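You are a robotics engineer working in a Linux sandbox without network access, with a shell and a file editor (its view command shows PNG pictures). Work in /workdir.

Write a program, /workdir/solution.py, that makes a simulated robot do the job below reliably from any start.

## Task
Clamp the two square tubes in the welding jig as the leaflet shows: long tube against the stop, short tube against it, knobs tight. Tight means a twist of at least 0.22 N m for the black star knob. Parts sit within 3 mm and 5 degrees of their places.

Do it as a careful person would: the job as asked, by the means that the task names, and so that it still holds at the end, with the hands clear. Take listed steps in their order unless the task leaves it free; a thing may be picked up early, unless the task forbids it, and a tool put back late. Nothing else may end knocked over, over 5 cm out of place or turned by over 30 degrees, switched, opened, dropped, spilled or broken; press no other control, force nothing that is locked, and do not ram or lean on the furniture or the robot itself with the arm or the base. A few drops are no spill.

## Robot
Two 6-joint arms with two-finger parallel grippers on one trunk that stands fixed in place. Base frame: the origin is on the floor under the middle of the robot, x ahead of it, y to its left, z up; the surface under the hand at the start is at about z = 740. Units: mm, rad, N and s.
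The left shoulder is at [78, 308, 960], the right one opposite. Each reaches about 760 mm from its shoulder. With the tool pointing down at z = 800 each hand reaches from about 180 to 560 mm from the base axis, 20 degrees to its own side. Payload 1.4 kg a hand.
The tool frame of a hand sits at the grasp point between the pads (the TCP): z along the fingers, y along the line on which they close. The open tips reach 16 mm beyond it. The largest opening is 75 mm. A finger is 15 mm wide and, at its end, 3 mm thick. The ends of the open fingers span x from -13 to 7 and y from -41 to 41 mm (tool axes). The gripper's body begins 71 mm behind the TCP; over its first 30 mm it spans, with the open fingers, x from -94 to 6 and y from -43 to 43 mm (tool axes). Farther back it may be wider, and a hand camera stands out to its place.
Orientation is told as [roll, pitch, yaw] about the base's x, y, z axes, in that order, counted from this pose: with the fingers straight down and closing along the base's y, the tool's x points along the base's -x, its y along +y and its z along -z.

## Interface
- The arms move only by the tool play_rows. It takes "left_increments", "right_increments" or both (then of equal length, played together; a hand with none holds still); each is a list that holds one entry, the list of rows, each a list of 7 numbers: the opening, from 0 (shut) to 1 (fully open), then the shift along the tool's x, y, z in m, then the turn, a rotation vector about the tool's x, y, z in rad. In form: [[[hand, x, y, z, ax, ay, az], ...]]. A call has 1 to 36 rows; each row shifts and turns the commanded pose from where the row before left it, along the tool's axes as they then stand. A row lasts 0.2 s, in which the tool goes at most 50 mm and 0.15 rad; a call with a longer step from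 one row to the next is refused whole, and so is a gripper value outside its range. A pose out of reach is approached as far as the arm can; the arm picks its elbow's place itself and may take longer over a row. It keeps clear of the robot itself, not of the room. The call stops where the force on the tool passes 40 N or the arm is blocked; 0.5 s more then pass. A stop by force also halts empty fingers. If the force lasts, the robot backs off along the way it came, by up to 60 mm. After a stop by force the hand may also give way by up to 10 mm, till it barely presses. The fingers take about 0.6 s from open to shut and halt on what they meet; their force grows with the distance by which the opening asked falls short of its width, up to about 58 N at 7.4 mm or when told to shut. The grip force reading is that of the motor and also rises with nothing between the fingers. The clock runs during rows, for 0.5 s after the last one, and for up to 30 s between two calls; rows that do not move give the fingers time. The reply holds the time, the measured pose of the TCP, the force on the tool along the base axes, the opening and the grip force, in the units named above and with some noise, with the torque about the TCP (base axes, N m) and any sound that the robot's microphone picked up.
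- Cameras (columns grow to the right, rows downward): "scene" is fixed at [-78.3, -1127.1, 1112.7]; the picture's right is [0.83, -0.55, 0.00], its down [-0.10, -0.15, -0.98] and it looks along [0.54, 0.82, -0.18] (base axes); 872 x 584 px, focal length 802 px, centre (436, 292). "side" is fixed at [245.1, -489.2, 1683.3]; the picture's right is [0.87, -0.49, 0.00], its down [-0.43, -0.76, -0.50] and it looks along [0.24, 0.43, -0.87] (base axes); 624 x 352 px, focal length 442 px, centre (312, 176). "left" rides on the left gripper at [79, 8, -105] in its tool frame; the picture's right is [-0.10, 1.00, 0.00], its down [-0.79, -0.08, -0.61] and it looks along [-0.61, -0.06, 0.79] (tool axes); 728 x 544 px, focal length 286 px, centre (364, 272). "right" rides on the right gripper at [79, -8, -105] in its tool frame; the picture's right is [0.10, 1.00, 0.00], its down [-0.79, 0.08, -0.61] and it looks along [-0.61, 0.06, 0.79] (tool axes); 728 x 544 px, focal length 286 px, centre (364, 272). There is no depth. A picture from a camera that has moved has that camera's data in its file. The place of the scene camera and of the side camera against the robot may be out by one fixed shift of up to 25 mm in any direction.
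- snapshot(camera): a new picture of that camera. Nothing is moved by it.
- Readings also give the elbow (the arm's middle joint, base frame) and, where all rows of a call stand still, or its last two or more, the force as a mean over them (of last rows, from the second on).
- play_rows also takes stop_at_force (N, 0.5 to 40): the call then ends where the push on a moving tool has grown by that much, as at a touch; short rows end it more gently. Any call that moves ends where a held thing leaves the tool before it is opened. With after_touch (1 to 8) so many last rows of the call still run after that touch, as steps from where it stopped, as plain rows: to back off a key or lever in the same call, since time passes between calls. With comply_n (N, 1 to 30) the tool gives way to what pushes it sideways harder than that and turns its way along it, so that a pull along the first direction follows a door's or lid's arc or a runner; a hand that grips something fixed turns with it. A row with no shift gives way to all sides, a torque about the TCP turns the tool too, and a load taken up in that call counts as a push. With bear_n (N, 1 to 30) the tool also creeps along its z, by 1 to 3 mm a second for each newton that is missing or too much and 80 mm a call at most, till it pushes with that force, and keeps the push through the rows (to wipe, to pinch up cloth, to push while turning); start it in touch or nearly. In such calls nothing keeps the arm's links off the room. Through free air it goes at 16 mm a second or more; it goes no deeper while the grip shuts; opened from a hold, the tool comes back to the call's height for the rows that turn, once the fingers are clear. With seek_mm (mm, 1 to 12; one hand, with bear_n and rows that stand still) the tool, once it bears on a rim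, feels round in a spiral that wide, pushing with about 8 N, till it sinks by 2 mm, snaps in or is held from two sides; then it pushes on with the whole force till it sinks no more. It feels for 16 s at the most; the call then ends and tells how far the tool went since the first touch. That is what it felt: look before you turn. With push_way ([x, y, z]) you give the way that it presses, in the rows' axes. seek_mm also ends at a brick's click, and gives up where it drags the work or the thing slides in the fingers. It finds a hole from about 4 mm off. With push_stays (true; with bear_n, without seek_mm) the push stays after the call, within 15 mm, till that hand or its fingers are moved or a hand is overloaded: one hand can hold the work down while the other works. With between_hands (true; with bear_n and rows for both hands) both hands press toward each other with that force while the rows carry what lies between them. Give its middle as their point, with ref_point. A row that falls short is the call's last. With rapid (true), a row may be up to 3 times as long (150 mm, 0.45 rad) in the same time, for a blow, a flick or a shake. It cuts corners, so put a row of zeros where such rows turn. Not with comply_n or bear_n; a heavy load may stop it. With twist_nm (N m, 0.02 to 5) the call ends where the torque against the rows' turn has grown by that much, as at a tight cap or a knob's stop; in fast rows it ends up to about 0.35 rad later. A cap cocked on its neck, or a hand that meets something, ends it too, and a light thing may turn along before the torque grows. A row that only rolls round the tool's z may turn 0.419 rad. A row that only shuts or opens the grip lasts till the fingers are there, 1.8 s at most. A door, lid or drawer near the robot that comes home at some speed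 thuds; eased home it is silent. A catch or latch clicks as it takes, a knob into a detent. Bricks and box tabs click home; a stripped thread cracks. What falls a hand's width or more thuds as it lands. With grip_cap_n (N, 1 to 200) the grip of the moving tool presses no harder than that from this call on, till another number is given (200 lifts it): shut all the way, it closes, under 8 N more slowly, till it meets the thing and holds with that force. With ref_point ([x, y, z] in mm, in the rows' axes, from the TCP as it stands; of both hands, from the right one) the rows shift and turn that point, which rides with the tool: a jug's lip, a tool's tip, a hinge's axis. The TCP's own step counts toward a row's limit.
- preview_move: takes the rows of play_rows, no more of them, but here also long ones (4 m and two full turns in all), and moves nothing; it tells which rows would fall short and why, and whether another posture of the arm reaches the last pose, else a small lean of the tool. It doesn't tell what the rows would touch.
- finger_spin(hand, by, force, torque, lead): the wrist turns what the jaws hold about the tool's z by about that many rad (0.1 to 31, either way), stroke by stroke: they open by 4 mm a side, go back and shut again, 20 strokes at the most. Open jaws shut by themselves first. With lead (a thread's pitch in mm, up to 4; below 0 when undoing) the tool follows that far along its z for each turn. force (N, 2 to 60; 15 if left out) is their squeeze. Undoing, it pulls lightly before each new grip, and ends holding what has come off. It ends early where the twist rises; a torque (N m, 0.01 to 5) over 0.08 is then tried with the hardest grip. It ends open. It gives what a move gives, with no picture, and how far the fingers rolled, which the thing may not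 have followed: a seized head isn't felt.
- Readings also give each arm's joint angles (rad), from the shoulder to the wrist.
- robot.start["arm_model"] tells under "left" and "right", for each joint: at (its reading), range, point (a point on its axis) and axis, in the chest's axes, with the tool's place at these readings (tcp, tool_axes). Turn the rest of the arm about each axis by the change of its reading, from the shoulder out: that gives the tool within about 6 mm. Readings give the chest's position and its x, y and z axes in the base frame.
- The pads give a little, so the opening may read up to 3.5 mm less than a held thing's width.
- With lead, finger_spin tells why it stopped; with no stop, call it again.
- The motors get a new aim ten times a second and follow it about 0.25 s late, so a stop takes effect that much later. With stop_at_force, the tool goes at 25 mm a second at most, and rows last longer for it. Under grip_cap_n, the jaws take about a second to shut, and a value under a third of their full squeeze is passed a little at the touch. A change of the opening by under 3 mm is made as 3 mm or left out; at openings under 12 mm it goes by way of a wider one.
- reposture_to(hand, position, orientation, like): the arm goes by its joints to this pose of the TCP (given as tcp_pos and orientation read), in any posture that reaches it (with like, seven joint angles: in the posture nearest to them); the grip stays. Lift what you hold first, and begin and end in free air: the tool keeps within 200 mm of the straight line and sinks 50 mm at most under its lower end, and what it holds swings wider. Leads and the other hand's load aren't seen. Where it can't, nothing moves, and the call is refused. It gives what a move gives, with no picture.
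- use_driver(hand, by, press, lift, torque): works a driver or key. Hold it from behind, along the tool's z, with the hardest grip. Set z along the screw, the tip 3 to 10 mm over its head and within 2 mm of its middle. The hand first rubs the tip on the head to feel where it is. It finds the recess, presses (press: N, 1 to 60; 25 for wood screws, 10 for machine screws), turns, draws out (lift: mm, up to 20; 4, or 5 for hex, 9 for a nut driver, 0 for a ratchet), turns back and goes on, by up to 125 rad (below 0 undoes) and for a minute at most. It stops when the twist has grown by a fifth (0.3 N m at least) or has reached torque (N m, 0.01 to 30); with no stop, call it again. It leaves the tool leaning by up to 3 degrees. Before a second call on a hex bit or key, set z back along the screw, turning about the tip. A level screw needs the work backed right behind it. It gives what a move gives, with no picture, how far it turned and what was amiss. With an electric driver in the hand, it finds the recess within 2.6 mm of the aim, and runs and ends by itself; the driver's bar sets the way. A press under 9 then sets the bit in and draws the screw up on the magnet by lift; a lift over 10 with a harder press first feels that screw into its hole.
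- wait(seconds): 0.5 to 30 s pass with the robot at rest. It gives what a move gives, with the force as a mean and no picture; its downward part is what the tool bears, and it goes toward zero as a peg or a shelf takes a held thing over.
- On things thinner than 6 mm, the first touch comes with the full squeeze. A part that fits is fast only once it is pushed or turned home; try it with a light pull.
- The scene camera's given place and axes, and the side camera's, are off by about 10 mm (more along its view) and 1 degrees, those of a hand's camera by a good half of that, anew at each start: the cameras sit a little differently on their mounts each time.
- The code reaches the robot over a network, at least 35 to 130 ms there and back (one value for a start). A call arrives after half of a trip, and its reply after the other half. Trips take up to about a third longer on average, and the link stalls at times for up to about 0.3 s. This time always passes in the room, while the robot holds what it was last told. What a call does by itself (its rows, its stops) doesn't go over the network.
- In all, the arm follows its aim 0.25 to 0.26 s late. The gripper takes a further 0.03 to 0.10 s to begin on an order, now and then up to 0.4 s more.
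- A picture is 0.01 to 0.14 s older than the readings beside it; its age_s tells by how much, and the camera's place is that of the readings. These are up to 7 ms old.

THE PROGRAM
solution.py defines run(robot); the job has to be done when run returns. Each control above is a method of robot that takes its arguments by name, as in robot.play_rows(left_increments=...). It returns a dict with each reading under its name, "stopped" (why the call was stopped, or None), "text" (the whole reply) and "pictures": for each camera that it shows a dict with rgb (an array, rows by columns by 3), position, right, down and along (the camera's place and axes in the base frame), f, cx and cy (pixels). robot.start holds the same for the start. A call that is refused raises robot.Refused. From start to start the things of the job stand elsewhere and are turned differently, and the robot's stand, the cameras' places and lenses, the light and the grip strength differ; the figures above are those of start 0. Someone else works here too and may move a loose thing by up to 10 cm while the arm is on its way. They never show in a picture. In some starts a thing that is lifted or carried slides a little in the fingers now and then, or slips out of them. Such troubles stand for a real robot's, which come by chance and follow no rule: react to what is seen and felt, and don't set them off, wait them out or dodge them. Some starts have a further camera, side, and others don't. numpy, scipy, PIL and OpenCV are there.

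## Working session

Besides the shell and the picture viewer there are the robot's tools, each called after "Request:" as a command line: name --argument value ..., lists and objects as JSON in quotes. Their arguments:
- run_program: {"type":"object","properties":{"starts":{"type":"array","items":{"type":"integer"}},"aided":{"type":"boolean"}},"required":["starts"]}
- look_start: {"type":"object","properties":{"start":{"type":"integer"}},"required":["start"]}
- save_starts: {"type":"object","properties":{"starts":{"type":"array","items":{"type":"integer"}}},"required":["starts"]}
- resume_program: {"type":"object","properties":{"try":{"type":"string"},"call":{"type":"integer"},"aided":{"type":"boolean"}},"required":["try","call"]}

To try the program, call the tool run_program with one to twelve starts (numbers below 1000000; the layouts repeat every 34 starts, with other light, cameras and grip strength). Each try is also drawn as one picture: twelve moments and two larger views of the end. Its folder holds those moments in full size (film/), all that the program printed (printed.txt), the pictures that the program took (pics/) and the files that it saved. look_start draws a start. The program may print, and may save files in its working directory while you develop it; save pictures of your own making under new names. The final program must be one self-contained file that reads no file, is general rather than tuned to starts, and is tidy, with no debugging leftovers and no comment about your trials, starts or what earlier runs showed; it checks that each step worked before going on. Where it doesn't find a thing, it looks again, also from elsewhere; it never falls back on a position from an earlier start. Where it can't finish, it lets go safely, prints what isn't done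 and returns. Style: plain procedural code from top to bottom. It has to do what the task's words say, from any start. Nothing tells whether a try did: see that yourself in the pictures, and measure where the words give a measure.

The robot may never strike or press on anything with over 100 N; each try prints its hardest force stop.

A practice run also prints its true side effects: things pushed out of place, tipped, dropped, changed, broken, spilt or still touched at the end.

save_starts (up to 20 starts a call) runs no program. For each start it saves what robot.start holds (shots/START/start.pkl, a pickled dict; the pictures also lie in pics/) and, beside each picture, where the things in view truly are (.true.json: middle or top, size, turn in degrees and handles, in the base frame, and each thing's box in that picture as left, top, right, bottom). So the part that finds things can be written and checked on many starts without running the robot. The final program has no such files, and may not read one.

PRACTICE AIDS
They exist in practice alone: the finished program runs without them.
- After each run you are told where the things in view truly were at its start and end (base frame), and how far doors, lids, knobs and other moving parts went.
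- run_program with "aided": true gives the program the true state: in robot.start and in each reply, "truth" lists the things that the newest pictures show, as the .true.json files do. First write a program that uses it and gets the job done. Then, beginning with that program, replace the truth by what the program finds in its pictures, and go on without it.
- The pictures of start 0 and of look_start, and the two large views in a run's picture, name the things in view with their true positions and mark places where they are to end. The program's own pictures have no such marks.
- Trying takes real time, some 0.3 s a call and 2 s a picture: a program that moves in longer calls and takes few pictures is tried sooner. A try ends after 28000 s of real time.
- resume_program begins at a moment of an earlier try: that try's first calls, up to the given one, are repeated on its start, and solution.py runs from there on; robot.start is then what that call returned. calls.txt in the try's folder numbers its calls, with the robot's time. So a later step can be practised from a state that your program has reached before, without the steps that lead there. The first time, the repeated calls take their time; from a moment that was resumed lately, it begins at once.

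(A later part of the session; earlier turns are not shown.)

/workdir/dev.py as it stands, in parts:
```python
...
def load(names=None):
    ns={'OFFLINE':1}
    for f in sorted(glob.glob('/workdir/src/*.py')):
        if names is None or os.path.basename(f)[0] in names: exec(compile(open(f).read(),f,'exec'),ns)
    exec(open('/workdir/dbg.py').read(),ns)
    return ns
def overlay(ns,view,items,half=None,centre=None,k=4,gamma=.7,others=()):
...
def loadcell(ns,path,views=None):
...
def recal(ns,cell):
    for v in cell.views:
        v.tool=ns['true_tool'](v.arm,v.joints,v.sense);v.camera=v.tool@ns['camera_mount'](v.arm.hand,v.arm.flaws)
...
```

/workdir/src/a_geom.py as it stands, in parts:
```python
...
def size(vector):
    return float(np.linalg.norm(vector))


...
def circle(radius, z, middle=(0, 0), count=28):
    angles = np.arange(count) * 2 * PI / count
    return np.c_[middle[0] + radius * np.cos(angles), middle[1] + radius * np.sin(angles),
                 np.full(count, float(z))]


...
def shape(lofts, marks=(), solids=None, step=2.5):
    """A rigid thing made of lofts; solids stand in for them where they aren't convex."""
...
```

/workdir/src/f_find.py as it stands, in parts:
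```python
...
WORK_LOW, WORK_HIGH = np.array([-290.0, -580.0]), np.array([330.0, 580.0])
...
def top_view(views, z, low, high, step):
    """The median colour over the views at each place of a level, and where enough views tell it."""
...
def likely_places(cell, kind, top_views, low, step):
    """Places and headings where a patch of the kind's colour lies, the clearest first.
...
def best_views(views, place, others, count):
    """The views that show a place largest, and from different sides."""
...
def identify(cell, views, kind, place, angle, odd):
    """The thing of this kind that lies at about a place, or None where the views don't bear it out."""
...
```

```bash
cd /workdir && grep -v "plate\|in place\|stage \|over\|gauge" runs/036_start110/log.txt | sed -n 18,70p | cut -c1-170
```

```text
cradle left 0.44 direct 38 no 0 tilt [-4.63 -0.03] [ 87.23 400.41 -11.73] 0.63
  refit cradle 0.79 195 [-0.35  0.29 -0.42 -0.35  1.09 -0.4 ]
  at grip [ 0.44 -0.86  1.13 -0.12  0.23 -0.03] [-0.3 -0.1  0.9] slant 0.0
  closed [ 0.26 -1.46 -0.46 -0.21  0.08  0.09] 37.7 [ 0.2 -0.5  0.8] 51.9
  in hand None 0.77 176 [-1.39 -0.21 -0.32 -0.7   1.    0.01] width 37.7
  seen at inf [-1.68  1.71 27.65  1.25 -0.35  0.3 ]
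  seated after 1 0.06
== checkpoint 125 step t 234.8 91.1 views 54 MB 419 cpu 56.11
cradle left 0.93 direct 38 no 0 tilt [-12.08  -0.41] [-20.29 219.78  -8.6 ] 0.41
  refit cradle 0.8 175 [ 1.29 -1.19 -0.54  0.12 -0.62  0.36]
  at grip [ 0.19 -0.7   0.72 -0.14 -0.12  0.15] [-0.5  0.3 -0.5] slant 0.0
  closed [-0.2  -0.52 -0.36 -0.14 -0.    0.25] 37.4 [0.3 0.  1.7] 51.5
  stopped: stopped in row 5 (left hand): the held thing left the tool; the commanded pose is now the measured one []
SETBACK the cradle slipped out of the fingers
   cand cradle False [ 11.17 148.25] score 0.84 679 tint 1.04 [ 14.56 154.55 -14.71] 89.35
cradle left 1.97 direct 38 no 0 tilt [-16.39   0.11] [-20.21 299.39  -8.6 ] 0.4
  refit cradle 0.78 175 [ 0.76  0.78 -0.44 -0.1  -0.2  -0.31]
  at grip [-1.37 -0.19  0.06  0.04 -0.2  -0.17] [-0.6  0.2  0.1] slant 0.0
  closed [-1.05  0.59  0.07  0.04 -0.1  -0.19] 37.4 [0.9 0.2 0.5] 51.5
  in hand None 0.79 184 [ 0.39 -0.26 -0.4   0.1   2.   -0.43] width 37.4
  seen at inf [-1.52  4.22 26.09  2.52  0.52  0.62]
  in hand None 0.78 184 [ 0.11 -0.01 -0.27  0.06  0.34  0.05] width 37.4
  seen at 15.16 [ 0.92 -1.12 16.05  0.06 -0.31 -0.21]
  in hand 14.84 0.79 184 [-0.17 -0.03  0.39  0.09 -0.06  0.01] width 37.4
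  touch off [ 0.87 -1.42 15.73 -0.   -0.22 -0.24]
  seated after 2 0.3
== checkpoint 167 step t 304.9 91.1 views 64 MB 419 cpu 64.48
cradle left 5.53 VIA 38 no 0 tilt [32.28 -0.13] [-182.91  312.    -10.45] 0.31
  refit cradle 0.89 108 [ 1.83  0.38 -0.04 -0.33 -0.77  0.1 ]
  stopped: None ["left hand out of reach, approached as far as the arm can: row 2 (row 2: the arm would meet the robot's body; short by 4.0 mm and 0.0 rad)"]
  at grip [-1.12 -0.16 -0.49  0.06 -0.1  -0.28] [-0.2 -0.3  0.6] slant 0.0
  closed [-1.75 -0.82 -1.39 -0.11  0.31 -0.23] 37.4 [0.  0.  0.7] 51.6
  in hand None 0.84 96 [ 0.05 -0.32  0.47 -0.06  0.14 -0.23] width 37.4
  seen at inf [-1.    4.74 36.72  0.54  0.39  0.37]
  seated after 1 -0.24
cradle left 0.67 direct 38 no 0 tilt [0. 0.] [  0. 100.   0.] 0.0
  refit cradle 0.82 156 [ 0.08 -1.41 -0.12  0.13 -0.09 -0.1 ]
  at grip [-1.   -0.83  0.73 -0.2   0.22 -0.14] [0.2 0.3 0. ] slant 0.0
  closed [ 0.77 -1.    0.43 -0.24 -0.33 -0.01] 37.4 [-0.3 -0.2  0.9] 52.0
  stopped: stopped in row 8 (left hand): the held thing left the tool; the commanded pose is now the measured one []
SETBACK the cradle slipped out of the fingers
  refit cradle 0.8 696 [ 0.37  0.08  0.05  0.28 -0.01 -0.09]
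   cand cradle False [ -0.21 100.49] score 0.85 565 tint 0.68 [ 0.26 99.44  3.68] 0.5
cradle left 1.65 direct 38 no 0 tilt [-0.08  0.49] [ 0.28 99.42  0.  ] 0.5
  refit cradle 0.87 156 [ 0.45 -0.27 -0.03  0.03  0.22  0.02]
  at grip [-0.75  0.14 -1.22  0.    0.22 -0.12] [-0.5  0.5  0.4] slant 0.0
  closed [ 1.16 -0.94 -1.11 -0.28 -0.32 -0.26] 37.4 [ 0.4 -0.3  1.6] 52.1
  in hand None 0.77 177 [-0.73 -0.34  0.36  0.1   1.1  -0.15] width 37.4
  seen at inf [-0.2   1.41 26.77  0.32  0.82  0.34]
  seated after 1 -0.58
== checkpoint 224 step t 394.9 91.1 views 76 MB 419 cpu 72.61
cradle left inf direct 38 no 0 tilt [0. 0.] [ 14.93 158.63 -14.69] 89.63
drag left inf [ 0.05 -0.11 -0.99] [-0.4   0.91 -0.12] [ 19.79 155.36  21.36] 0
```

```bash
cd /workdir && grep  "cand knob\|checkpoint" runs/036_start116/log.txt | cut -c1-150 | head -50
```

```text
   cand knob False [-130.  -197.5] score 0.69 603 tint 1.2 [-126.9  -195.66    5.65] 0.43
   cand knob False [-95. -25.] score 0.37 284 tint 0.0 [-84.68 -41.79 -10.56] 87.7
   cand knob False [-97.5 -92.5] score 0.34 483 tint 1.55 [ -90.11 -104.43  -11.27] 67.87
   cand knob False [-97.5  55. ] score 0.32 364 tint 0.0 [-84.93  49.12 -11.55] 90.13
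   cand knob False [-262.5 -555. ] score 0.37 408 tint 0.27 [-261.54 -570.69   -9.72] 66.66
   cand knob False [52.5 52.5] score 0.26 504 tint 0.38 [44.6  42.27 15.68] 65.79
   cand knob False [ 52.5 -50. ] score 0.25 547 tint 0.93 [ 49.62 -49.6   16.38] 94.96
   cand knob False [-237.5   -7.5] score 0.26 525 tint 1.39 [-244.9   -13.73   -9.93] 89.75
   cand knob False [-150.  285.] score 0.34 464 tint 0.99 [-142.47  301.4   -11.7 ] 67.34
   cand knob True [-95. -25.] score 0.43 287 tint 0.0 [-84.59 -53.45 -12.11] 86.83
   cand knob True [-97.5 -92.5] score 0.45 181 tint 0.0 [ -74.55 -120.76  -17.46] 20.21
   cand knob False [-97.5 -80. ] score 0.32 563 tint 1.56 [-97.36 -73.03  -8.85] 28.38
   cand knob False [ -92.5 -120. ] score 0.41 294 tint 1.44 [ -76.41 -121.63  -10.92] 89.94
   cand knob False [ -76.41 -121.63] score 0.35 357 tint 1.4 [ -73.33 -125.69   -7.84] 161.81
   cand knob False [-97.5 -47.5] score 0.33 480 tint 1.57 [-97.28 -63.5  -11.15] 65.67
   cand knob False [-237.5 -275. ] score 0.36 409 tint 0.41 [-248.   -270.36  -11.76] 60.7
   cand knob False [-92.5 110. ] score 0.4 384 tint 0.0 [-86.2  118.7  -11.01] 96.93
   cand knob False [-252.5  -62.5] score 0.28 541 tint 0.77 [-247.8   -70.12  -11.43] 60.5
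   cand knob False [-97.5  87.5] score 0.3 411 tint 1.67 [-89.25 103.53 -11.47] 67.41
   cand knob False [-97.5  40. ] score 0.33 382 tint 1.35 [-87.93  24.14 -10.81] 68.13
   cand knob True [-97.5 -80. ] score 0.39 469 tint 0.0 [-87.86 -53.97 -11.26] 100.69
   cand knob True [ -92.5 -120. ] score 0.78 51 tint 0.0 [ -53.65 -120.99  -24.8 ] 157.18
== checkpoint 218 ready t 280.0 360.4 views 107 MB 406 cpu 110.38
== checkpoint 250 step t 437.7 391.4 views 112 MB 406 cpu 113.67
== checkpoint 282 step t 483.9 391.4 views 117 MB 406 cpu 116.27
== checkpoint 303 step t 517.8 391.4 views 120 MB 406 cpu 117.68
== checkpoint 324 step t 551.1 391.4 views 123 MB 406 cpu 119.06
== checkpoint 344 step t 581.1 391.4 views 126 MB 406 cpu 120.8
== checkpoint 369 stage t 588.0 625.6 views 132 MB 406 cpu 125.58
== checkpoint 398 step t 677.9 630.0 views 135 MB 406 cpu 127.58
== checkpoint 429 step t 684.2 735.7 views 140 MB 406 cpu 130.41
== checkpoint 466 step t 684.2 791.4 views 146 MB 406 cpu 135.13
   cand knob False [-97.5 100. ] score 0.33 308 tint 1.52 [-85.48 109.44 -11.87] 67.58
   cand knob False [-110.   70.] score 0.3 533 tint 1.74 [-96.11  53.86 -10.56] 90.61
   cand knob False [-100.  -80.] score 0.36 432 tint 1.86 [-86.09 -63.98 -10.91] 87.14
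   cand knob False [ -95.  -112.5] score 0.29 265 tint 1.57 [ -83.19 -102.45  -10.02] 89.67
   cand knob False [-110.   -52.5] score 0.32 690 tint 1.67 [-99.87 -39.18  -8.99] 20.66
   cand knob False [-227.5 -227.5] score 0.35 568 tint 0.64 [-222.3  -218.85  -11.42] 3.08
   cand knob False [-230. -155.] score 0.26 482 tint 0.78 [-222.17 -164.61  -10.94] 64.14
   cand knob False [-212.5 -502.5] score 0.19 586 tint 0.1 [-204.28 -519.34   -9.69] 89.83
   cand knob True [-97.5 100. ] score 0.41 202 tint 1.8 [-80.52 117.87 -26.96] 23.61
   cand knob True [-80.52 117.87] score 0.46 106 tint 0.0 [-74.73 121.75 -21.03] 142.14
   cand knob True [-110.   70.] score 0.33 628 tint 1.61 [-104.16   81.98   -1.78] 41.01
== checkpoint 680 step t 1285.4 994.7 views 204 MB 406 cpu 175.49
   cand knob False [-105.   -62.5] score 0.31 533 tint 1.66 [-97.35 -71.98  -8.98] 158.17
   cand knob False [-90.  122.5] score 0.34 398 tint -0.57 [-80.36 122.41 -11.46] 64.33
   cand knob False [ -95.  -117.5] score 0.37 347 tint 1.45 [ -85.   -122.91  -11.18] 88.66
   cand knob False [-245.  -15.] score 0.27 542 tint 1.79 [-248.49   -5.12  -10.57] 63.71
   cand knob False [-97.5  72.5] score 0.36 472 tint 0.0 [-85.34  70.22 -10.71] 91.72
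   cand knob False [-222.5 -380. ] score 0.54 501 tint 0.99 [-235.14 -366.37   -8.45] 91.23
```

```bash
cd /workdir && grep  "cand knob" runs/036_start116/log.txt | awk -F'[][]' '{split($2,a," "); if (a[1]<-200 && a[2]<-330 && a[2]>-400) print}'; cat > t51.py <<'EOF'
from dev import *
ns=load();globals().update(ns)
c=loadcell(ns,'runs/036_start116/state218.pkl',True);recal(ns,c)
p=np.array([-233,-365,-9.])
ims=[]
for name,vs in (('first',c.views[:51]),('all',c.views[51:107])):
    tv=functools.lru_cache(lambda z: top_view(vs, z, WORK_LOW, WORK_HIGH, 2.5))
    L=likely_places(c,'knob',tv,WORK_LOW,2.5)
    print(name,[(i,q) for i,(q,a) in enumerate(L) if size(q-p[:2])<30],len(L))
    col,val=tv(-14);im=(col*val[...,None])[::-1,::-1,::-1].copy()
    for i,(q,a) in enumerate(L[:30]):
        r,k=((q-WORK_LOW)/2.5).astype(int);cv2.circle(im,(int(im.shape[1]-1-k),int(im.shape[0]-1-r)),7,(0,255,0) if i<8 else (0,0,255),1)
    ims.append(cv2.resize(im,None,fx=2.4,fy=2.4))
    ch=best_views(vs,np.r_[p[:2],25],[],5)
    row=np.hstack([overlay(ns,v,[],37,p,3) for v in ch]);ims.append(cv2.resize(row,(ims[0].shape[1],222)))
    for odd in (False,True):identify(c,vs,'knob',p[:2],0,odd)
cv2.imwrite('o.png',np.vstack(ims))
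EOF
python3 t51.py
```

```text
   cand knob False [-222.5 -380. ] score 0.54 501 tint 0.99 [-235.14 -366.37   -8.45] 91.23
   cand knob False [-235.14 -366.37] score 0.52 616 tint 0.62 [-234.17 -367.05   -9.46] 91.06
first [(9, array([-222.5, -362.5]))] 78
   cand knob False [-233. -365.] score 0.55 618 tint 0.52 [-235.57 -365.58   -9.02] 89.83
   cand knob False [-235.57 -365.58] score 0.56 613 tint 0.53 [-235.62 -365.59   -9.  ] 89.64
   cand knob True [-233. -365.] score 0.57 600 tint 0.52 [-235.73 -365.69   -9.23] 89.51
   cand knob True [-235.73 -365.69] score 0.57 611 tint 0.48 [-235.58 -365.54   -9.  ] 90.42
all [(9, array([-222.5, -370. ]))] 81
   cand knob False [-233. -365.] score 0.51 405 tint 0.22 [-233.16 -366.22   -8.91] 90.42
   cand knob False [-233.16 -366.22] score 0.46 406 tint 0.3 [-232.63 -367.41   -9.94] 89.96
   cand knob True [-233. -365.] score 0.64 403 tint 0.45 [-235.72 -364.71   -7.16] 89.7
```

View /workdir/o.png

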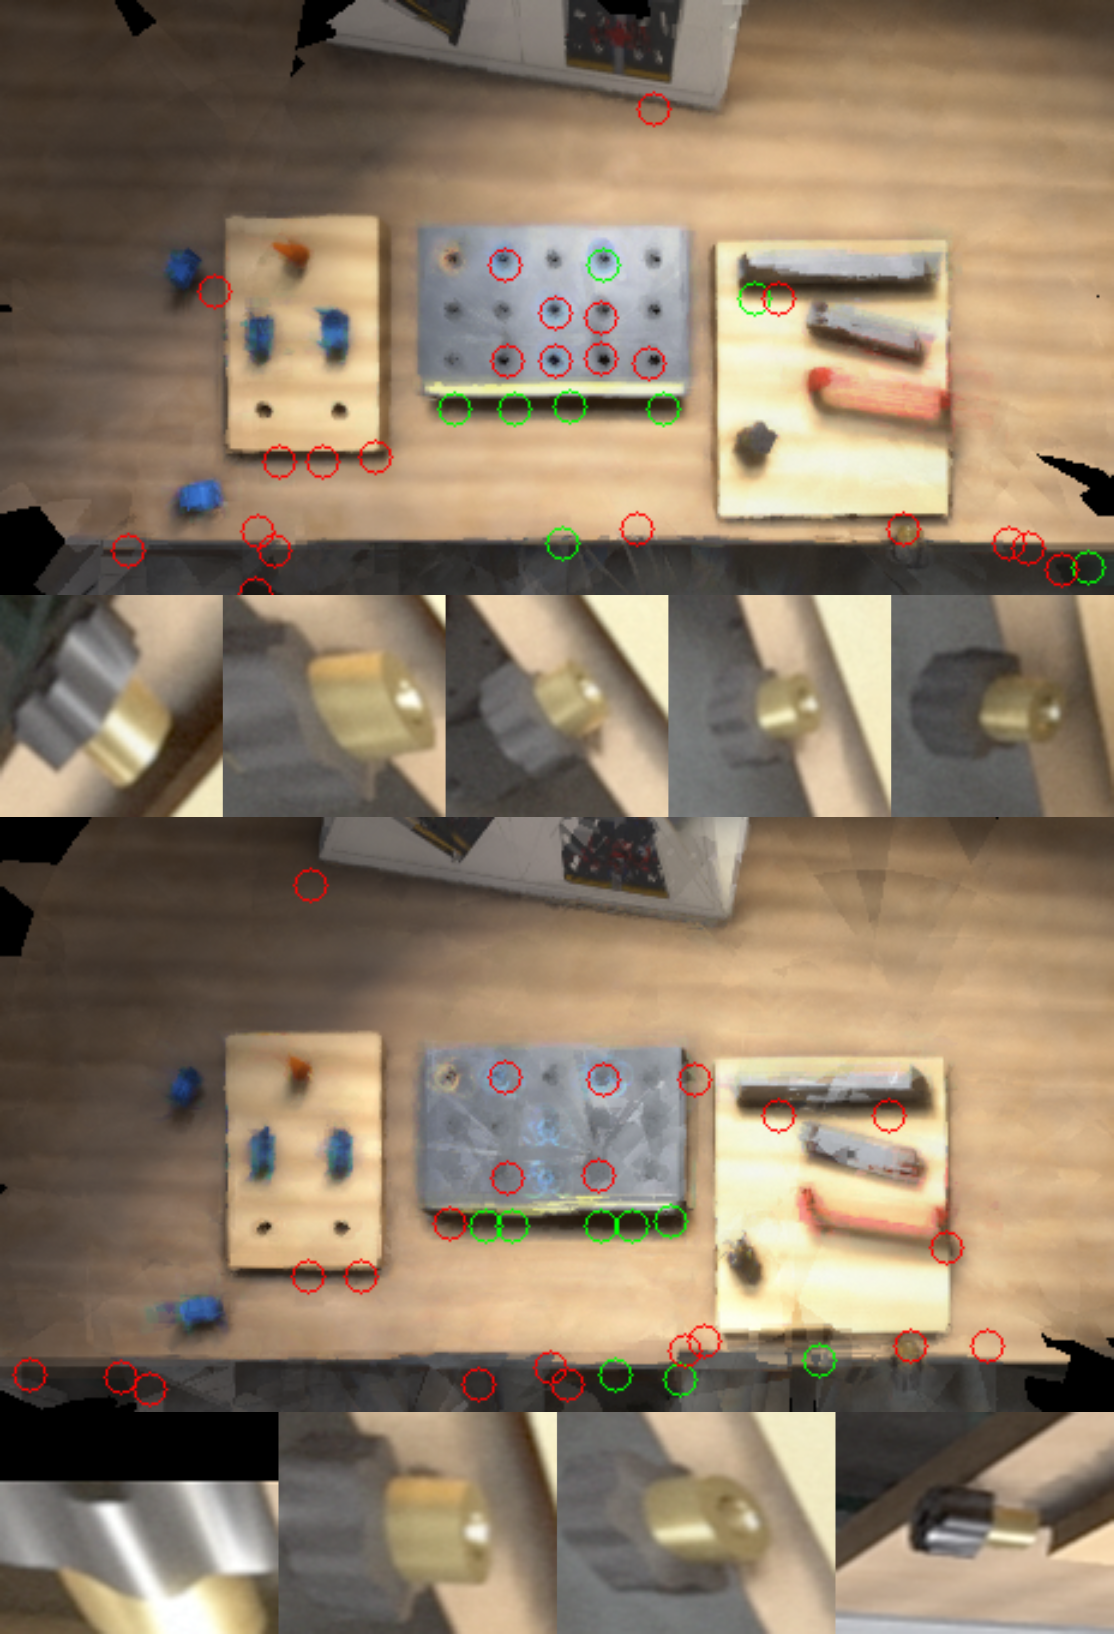

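```bash
cd /workdir && wc -l src/*.py && cat src/f_find.py
```

```text
   317 src/a_geom.py
   151 src/b_arm.py
   144 src/c_fit.py
    87 src/d_calib.py
   305 src/e_move.py
   310 src/f_find.py
   216 src/g_plan.py
   396 src/h_act.py
   173 src/i_job.py
  2099 total
# ---------------------------------------------------------------- finding the things

# For each kind: weights of log red, green and blue that set it off from the wood, the size
# of its patch from above, and the levels at which that patch is looked for.
LOOKS = {"board": (None, (280, 240), (-8,)), "rack": (None, (240, 160), (-8,)),
         "bridge": ((2, -4, 2), (144, 22), (4, 28)), "long tube": ((-3, 0, 3), (200, 25), (-10, 4)),
         "short tube": ((-3, 0, 3), (120, 25), (-10, 4)), "cradle": ((-0.8, 0, 0.8), (22, 22), (-14, 2)),
         "stop": ((1.4, 0, -1.4), (18, 18), (-14, 8)), "knob": ((-1.1, -0.7, 0.6), (26, 26), (-14, -4, 12))}
STOCK = {"board": 1, "rack": 1, "bridge": 1, "cradle": 4, "stop": 1, "long tube": 1, "short tube": 1, "knob": 2}
SLABS, TUBES, PINNED = ("board", "rack"), ("long tube", "short tube"), ("cradle", "stop")
SUPPORTS, ROUND = ("plate",) + SLABS, ("stop", "knob")
WORK_LOW, WORK_HIGH = np.array([-290.0, -580.0]), np.array([330.0, 580.0])

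# The ways a thing can lie on a level, as turns from upright in degrees.
RESTS = {"board": [(X, 0)], "rack": [(X, 0)], "long tube": [(X, 0)], "short tube": [(X, 0)],
         "bridge": [(X, 0), (Y, 90), (Y, 180)],
         "cradle": [(X, 0), (X, 52), (X, 90), (Y, 90), (X, 180)],
         "stop": [(X, 0), (X, 90), (X, 180)],
         "knob": [(X, 0), (X, 68), (X, 90), (X, 180)]}


def top_view(views, z, low, high, step):
    """The median colour over the views at each place of a level, and where enough views tell it."""
    places = np.stack(np.meshgrid(np.arange(low[0], high[0], step), np.arange(low[1], high[1], step), [z],
                                  indexing="ij"), -1)[:, :, 0].astype(np.float32)
    layers, counts = [], 0
    for view in views:
        flat, valid = flatten(view, z, low, high, step)
        distance = np.linalg.norm(places - view.camera[:3, 3].astype(np.float32), axis=-1)
        valid &= distance < min(500, 2.1 * (view.camera[2, 3] - z))
        layers.append(np.where(valid[..., None], flat, 255).astype(np.uint8))
        counts = counts + valid
    ordered = np.sort(layers, axis=0)
    middle = [np.take_along_axis(ordered, np.maximum(rank, 0)[None, ..., None], 0)[0]
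              for rank in ((counts - 1) // 2, counts // 2)]
    return np.mean(middle, axis=0).astype(np.uint8), counts >= 2


def patch_kernel(patch, angle, step, border):
    """A filter for the mean within a rectangle, less the mean in a border around it if it has one."""
    reach = int((np.hypot(*patch) / 2 + 2 * border) / step)
    offsets = np.stack(np.meshgrid(*[np.arange(-reach, reach + 1) * step] * 2, indexing="ij"), -1)
    outside = (np.abs(offsets @ turn(Z, angle)[:2, :2]) - np.array(patch) / 2).max(-1)
    inner, outer = outside < 0, (outside > border) & (outside < 2 * border)
    return (inner / inner.sum() - 0.7 * outer / max(outer.sum(), 1)).astype(np.float32)


def rims(colours):
    """A picture whose sum over a patch counts the patch's rim where it is lighter than the outside."""
    slopes = np.array(np.gradient(cv2.GaussianBlur(np.log(colours[..., 1] + np.float32(12)), (0, 0), 1.2)))
    slopes /= np.hypot(*slopes) + 0.06
    return -np.gradient(slopes[0], axis=0) - np.gradient(slopes[1], axis=1)


def roughness(colours):
    """How much each place looks like a spot or a corner, not like a plain face or a straight edge."""
    logs = cv2.GaussianBlur(np.log(colours + np.float32(12)), (0, 0), 0.7)
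    return np.sqrt(np.abs(sum(cv2.cornerMinEigenVal(logs[..., k], 5) for k in range(3))))


def corners_of(thing):
    return carry(thing.pose, SHAPES[thing.kind].corners)


def middle_of(thing):
    return carry(thing.pose, SHAPES[thing.kind].middle)


def clear_of(things, valid, low, step):
    """The valid places of a top view that lie clear of the things."""
    taken = np.uint8(~valid)
    for thing in things:
        cells = ((corners_of(thing)[:, :2] - low) / step).round().astype(np.int32)
        cv2.fillConvexPoly(taken, cv2.convexHull(cells[:, ::-1]), 1)
    return cv2.dilate(taken, np.ones((7, 7))) == 0


def likely_places(cell, kind, top_views, low, step):
    """Places and headings where a patch of the kind's colour lies, the clearest first.

    A knob at the bench's edge is as dark as the floor behind it, so rough spots count as well.
    """
    weights, patch, levels = LOOKS[kind]
    parts = [thing for thing in cell.things if thing.kind not in SUPPORTS and kind not in SLABS]
    responses, angles = [], np.arange(0, PI, 2 * DEG) if max(patch) > 50 else [0.0]
    for z in levels:
        colours, valid = top_views(z)
        if kind in SLABS:
            tint, border = 20 * rims(colours), 0
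        else:
            contrast = np.log((colours + np.float32(12)) / (cv2.medianBlur(colours, 41) + np.float32(12)))
            tint, border = np.log1p(np.maximum(contrast @ np.float32(weights), 0)), 10
        if kind in TUBES:
            glaring_wood = (colours[..., 0] > 240) & (colours[..., 2] < 228)
            tint *= ~glaring_wood
        if kind == "knob":
            tint = np.maximum(tint, 3 * roughness(colours) * clear_of(cell.things, valid, low, step))
        tint *= clear_of(parts, valid, low, step)
        responses.append([cv2.filter2D(tint, -1, patch_kernel(patch, angle, step, border)) for angle in angles])
    responses = np.max(responses, axis=0)
    response = cv2.GaussianBlur(responses.max(0), (0, 0), 1)
    rows, columns = np.nonzero((response == cv2.dilate(response, np.ones((9, 9)))) & (response > 0.12))
    order = np.argsort(-response[rows, columns])
    return [(low + step * np.array([i, j]), angles[responses[:, i, j].argmax()])
            for i, j in zip(rows[order], columns[order])]


def distance_from(thing, place):
    """How far a place lies outside the thing's footprint; below zero within it."""
    outline = cv2.convexHull(corners_of(thing)[:, :2].astype(np.float32))
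    return -cv2.pointPolygonTest(outline, (float(place[0]), float(place[1])), True)


def top_of(support):
    return carry(support.pose, SLAB * Z * (support.kind in SLABS))[2]


def resting_axes(kind, angle):
    """The ways in which a thing can lie on a level, and whether its own z then stands plumb."""
    for axis, degrees in RESTS[kind]:
        if max(LOOKS[kind][1]) > 50:
            headings = angle + np.array([-3, 0, 3]) * DEG - PI / 2 * (kind == "bridge")
            headings = np.r_[headings, headings + PI] if degrees == 90 else headings
        elif degrees % 180 == 0:
            headings = {"cradle": np.arange(0, 180, 12), "stop": [0], "knob": [0, 15, 30, 45]}[kind] * np.array(DEG)
        else:
            headings = np.arange(0, 360, 15) * DEG
        for axes in spins(2, headings) @ turn(axis, degrees * DEG):
            yield axes, degrees % 180 == 0


def set_on(kind, axes, place, level):
    """The pose of a thing with its middle over a place and its lowest corner on a level."""
    model = SHAPES[kind]
    return frame([*(place[:2] - (axes @ model.middle)[:2]), level - (model.corners @ axes[2]).min()], axes)


def resting_poses(cell, kind, place, angle):
    """The poses in which a thing could lie, stick in a hole or lean on an edge at about this place."""
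    radius = SHAPES[kind].radius
    supports = [(thing, distance_from(thing, place)) for thing in cell.things
                if thing.kind in SUPPORTS and kind not in SLABS]
    tops = [top_of(thing) for thing, distance in supports if distance < 8]
    levels = tops + [BENCH] * all(distance > -8 for _, distance in supports)
    hinges = []
    for support, distance in supports:
        if abs(distance) < radius and kind not in PINNED:
            outward = max((sign * support.pose[:3, axis] for axis in (0, 1) for sign in (-1, 1)),
                          key=lambda way: place @ way[:2] - (corners_of(support) @ way).max())
            hinges.append(np.cross(Z, outward))
    poses = []
    for axes, level in resting_axes(kind, angle):
        poses += [set_on(kind, axes, place, z) for z in levels]
        if level and kind in PINNED and axes[2, 2] > 0:
            poses += [frame([*place, z], axes) for z in tops]
        for hinge, lean in itertools.product(hinges * level, np.array([6, 10, 14, 19, 25]) * DEG):
            poses.append(set_on(kind, turn(hinge, lean) @ axes, place, BENCH))
            if kind in TUBES:
                poses.append(set_on(kind, turn(np.sign(hinge @ axes[:, 1]) * axes[:, 1], lean) @ axes, place, BENCH))
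    return poses


def edge_field(view, middle, radius):
    """Around a place in a picture, the clarity of edges as vectors at twice their angle."""
    pixel, depth = project(view, middle)
    scale = view.focal / depth
    half = int(min(1.6 * radius * scale, 700)) + 12
    corner = np.round(pixel) - half
    crop = cv2.warpAffine(view.image, np.c_[np.eye(2), -corner], (2 * half, 2 * half), borderMode=cv2.BORDER_REPLICATE)
    roots = cv2.GaussianBlur(np.sqrt(crop + np.float32(50)), (0, 0), 0.7)
    across, down = (cv2.Sobel(roots, -1, *order, scale=0.25) for order in ((1, 0), (0, 1)))
    energy = (across ** 2 + down ** 2).mean(2)
    field = np.dstack([(across ** 2 - down ** 2).mean(2), 2 * (across * down).mean(2)]) / (energy[..., None] + 0.4)
    return cv2.GaussianBlur(field, (0, 0), 1.1 * scale), corner


def search(views, model, poses, reach, others):
    """The poses, each shifted on the level to where the edges suit it best, the best first."""
    steps = np.arange(-reach, reach + 1, 2.0)
    shifts = np.stack(np.meshgrid(steps, steps, [0]), -1).reshape(-1, 3)
    fields = [edge_field(view, carry(poses[0], model.middle), model.radius + 2 * reach) for view in views]
    ranked = []
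    for pose in poses:
        total, count = np.zeros(len(shifts)), 0
        for view, (field, corner) in zip(views, fields):
            edges = visible_edges(view, model, pose, others)
            edges = edges[::len(edges) // 70 + 1]
            if len(edges):
                points = carry(pose, edges[:, :3])
                along = unit(project(view, points + 0.1 * edges[:, 3:6] @ pose[:3, :3].T)[0] - project(view, points)[0])
                wanted = np.c_[along[:, 1] ** 2 - along[:, 0] ** 2, -2 * along[:, 0] * along[:, 1]]
                total += (sample(field, project(view, points + shifts[:, None])[0] - corner) * wanted).sum((1, 2))
                count += len(edges)
        ranked.append((total.max() / (count + 30), shifted(pose, shifts[total.argmax()])))
    return [pose for _, pose in sorted(ranked, key=lambda entry: -entry[0])]


def best_views(views, place, others, count):
    """The views that show a place largest, and from different sides."""
    probes = place + np.array([[0, 0, 0], [12, 0, 0], [-12, 0, 0], [0, 12, 0], [0, -12, 0]])
    left = [view for view in views if in_sight(view, probes, others).sum() >= 4]
    chosen = []
    while left and len(chosen) < count:
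        sights = np.array([view.camera[:3, 3] - place for view in left])
        novelty = np.min([np.linalg.norm(unit(sights) - other, axis=1) for other in
                          [-Z] + [unit(view.camera[:3, 3] - place) for view in chosen]], axis=0)
        detail = np.abs(sights[:, 2]) ** 0.5 / np.sum(sights ** 2, axis=1)
        chosen.append(left.pop(np.argmax(np.minimum(novelty + 0.1, 0.7) * detail)))
    return chosen


def tint_of(views, kind, pose, others):
    """How much more of the kind's colour the views show on a pose than around it."""
    model, weights = SHAPES[kind], np.array(LOOKS[kind][0])
    inner = carry(pose, model.core)
    ring = circle(max(LOOKS[kind][1]) / 2 + 22, inner[:, 2].min(), carry(pose, model.middle))
    differences = [0.0]
    for view in views:
        on, off = (points[in_sight(view, points, others)] for points in (inner, ring))
        if len(on) and len(off):
            on, off = (np.log(sample(view.image, project(view, points)[0][None])[0] + 12) @ weights
                       for points in (on, off))
            differences.append(np.mean(on) - np.percentile(off, 30))
    return float(np.median(differences[1:] or differences))


def rest_leeway(kind):
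    return leeway((6, 6, 0.7), (0.3, 0.3, 4)) if kind in SLABS else leeway((4, 4, 2), (5, 5, 10))


def gap_under(cell, points):
    """How far the lowest of the points lies above the bench, the plate or the slab under it."""
    levels = np.full(len(points), BENCH)
    for support in cell.things:
        if support.kind in SUPPORTS:
            offsets = np.abs(carry(inverse(support.pose), points)) - SHAPES[support.kind].corners.max(0)
            levels[offsets[:, :2].max(1) < 0] = top_of(support)
    return (points[:, 2] - levels).min()


def grounded(cell, kind, pose):
    """The pose raised or lowered by the little that it takes to rest on a level or in a hole."""
    gap = gap_under(cell, carry(pose, SHAPES[kind].edges[:, :3]))
    if kind in PINNED and slope(pose) < 0.8 and gap < 0:
        gap = gap_under(cell, pose[None, :3, 3])
    return shifted(pose, -gap * Z) if abs(gap) < 7 and kind not in SLABS else pose


def jostled(cell, views, model, guesses):
    """Poses that suit the edges better than the guesses, for a thing that is propped up in some odd way."""
    extents = np.ptp(model.corners, axis=0)
    swings = np.minimum(25 / np.sqrt(extents @ extents - extents ** 2), 0.35)
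    for spread in (1, 1, 0.6, 0.3):
        draws = cell.random.normal(size=(120, 4)) * spread * np.r_[8, swings]
        tried = [shifted(guess @ nudged(np.eye(4), np.r_[0, 0, 0, draw[1:]], model.middle), draw[0] * Z)
                 for guess, draw in zip(itertools.cycle(guesses), draws)]
        guesses = search(views, model, guesses + tried, 10, cell.things)[:8]
    return guesses


def identify(cell, views, kind, place, angle, odd):
    """The thing of this kind that lies at about a place, or None where the views don't bear it out."""
    model, large = SHAPES[kind], max(LOOKS[kind][1]) > 50

    def fitted(guesses):
        return [fit_pose(chosen, model, guess, rest_leeway(kind), cell.things, (3, 2, 2, 1.5, 1, 1))
                for guess in guesses]

    for _ in range(2):
        chosen = best_views(views, np.r_[place, 25], [], 8 if large else 5)
        if len(chosen) < 2:
            return None
        guesses = search(chosen, model, resting_poses(cell, kind, place, angle), 16, cell.things)[:8]
        fit = best_of(fitted(jostled(cell, chosen, model, guesses) if odd else guesses))
        if large:
            fit = best_of([fit, *fitted(search(chosen, model, [fit.pose], 24, cell.things))])
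        tint = 1.0 if kind in SLABS else tint_of(chosen, kind, fit.pose, cell.things)
        log("   cand", kind, odd, place, "score", fit.score, fit.count, "tint", tint, carry(fit.pose, model.middle), slope(fit.pose) / DEG)  #DBG
        pose = grounded(cell, kind, fit.pose)
        plausible = kind in SLABS or tint > 0.15 and gap_under(cell, carry(pose, model.core)) > -2
        if plausible and fit.count > 130 and fit.score > (0.7 if kind in TUBES else 0.64) - 0.05 * odd:
            return Record(kind=kind, pose=pose, halo=-1.0 if kind in SLABS else 1.5, placed=False)
        if fit.score < 0.4 or tint < 0.15:
            break
        place = carry(fit.pose, model.middle)[:2]
    return None


def detect(cell, views, low=WORK_LOW, high=WORK_HIGH):
    """Add the things that are still missing, as far as these views show them: first those that lie flat."""
    step = 2.5
    top_views = functools.lru_cache(lambda z: top_view(views, z, low, high, step))

    def is_free(kind, place):
        return all(distance_from(thing, place) > 2 for thing in cell.things
                   if thing.kind not in SUPPORTS or kind in SLABS)

    for odd, kind in itertools.product((False, True), STOCK):
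        tries = 2 if odd else 8
        for place, angle in likely_places(cell, kind, top_views, low, step) if missing(cell, kind) else []:
            if missing(cell, kind) and tries and is_free(kind, place):
                thing = identify(cell, views, kind, place, angle, odd)
                if thing and is_free(kind, middle_of(thing)):
                    cell.things.append(thing)
                else:
                    tries -= 1


def missing(cell, kind):
    return STOCK[kind] - sum(thing.kind == kind for thing in cell.things)
```

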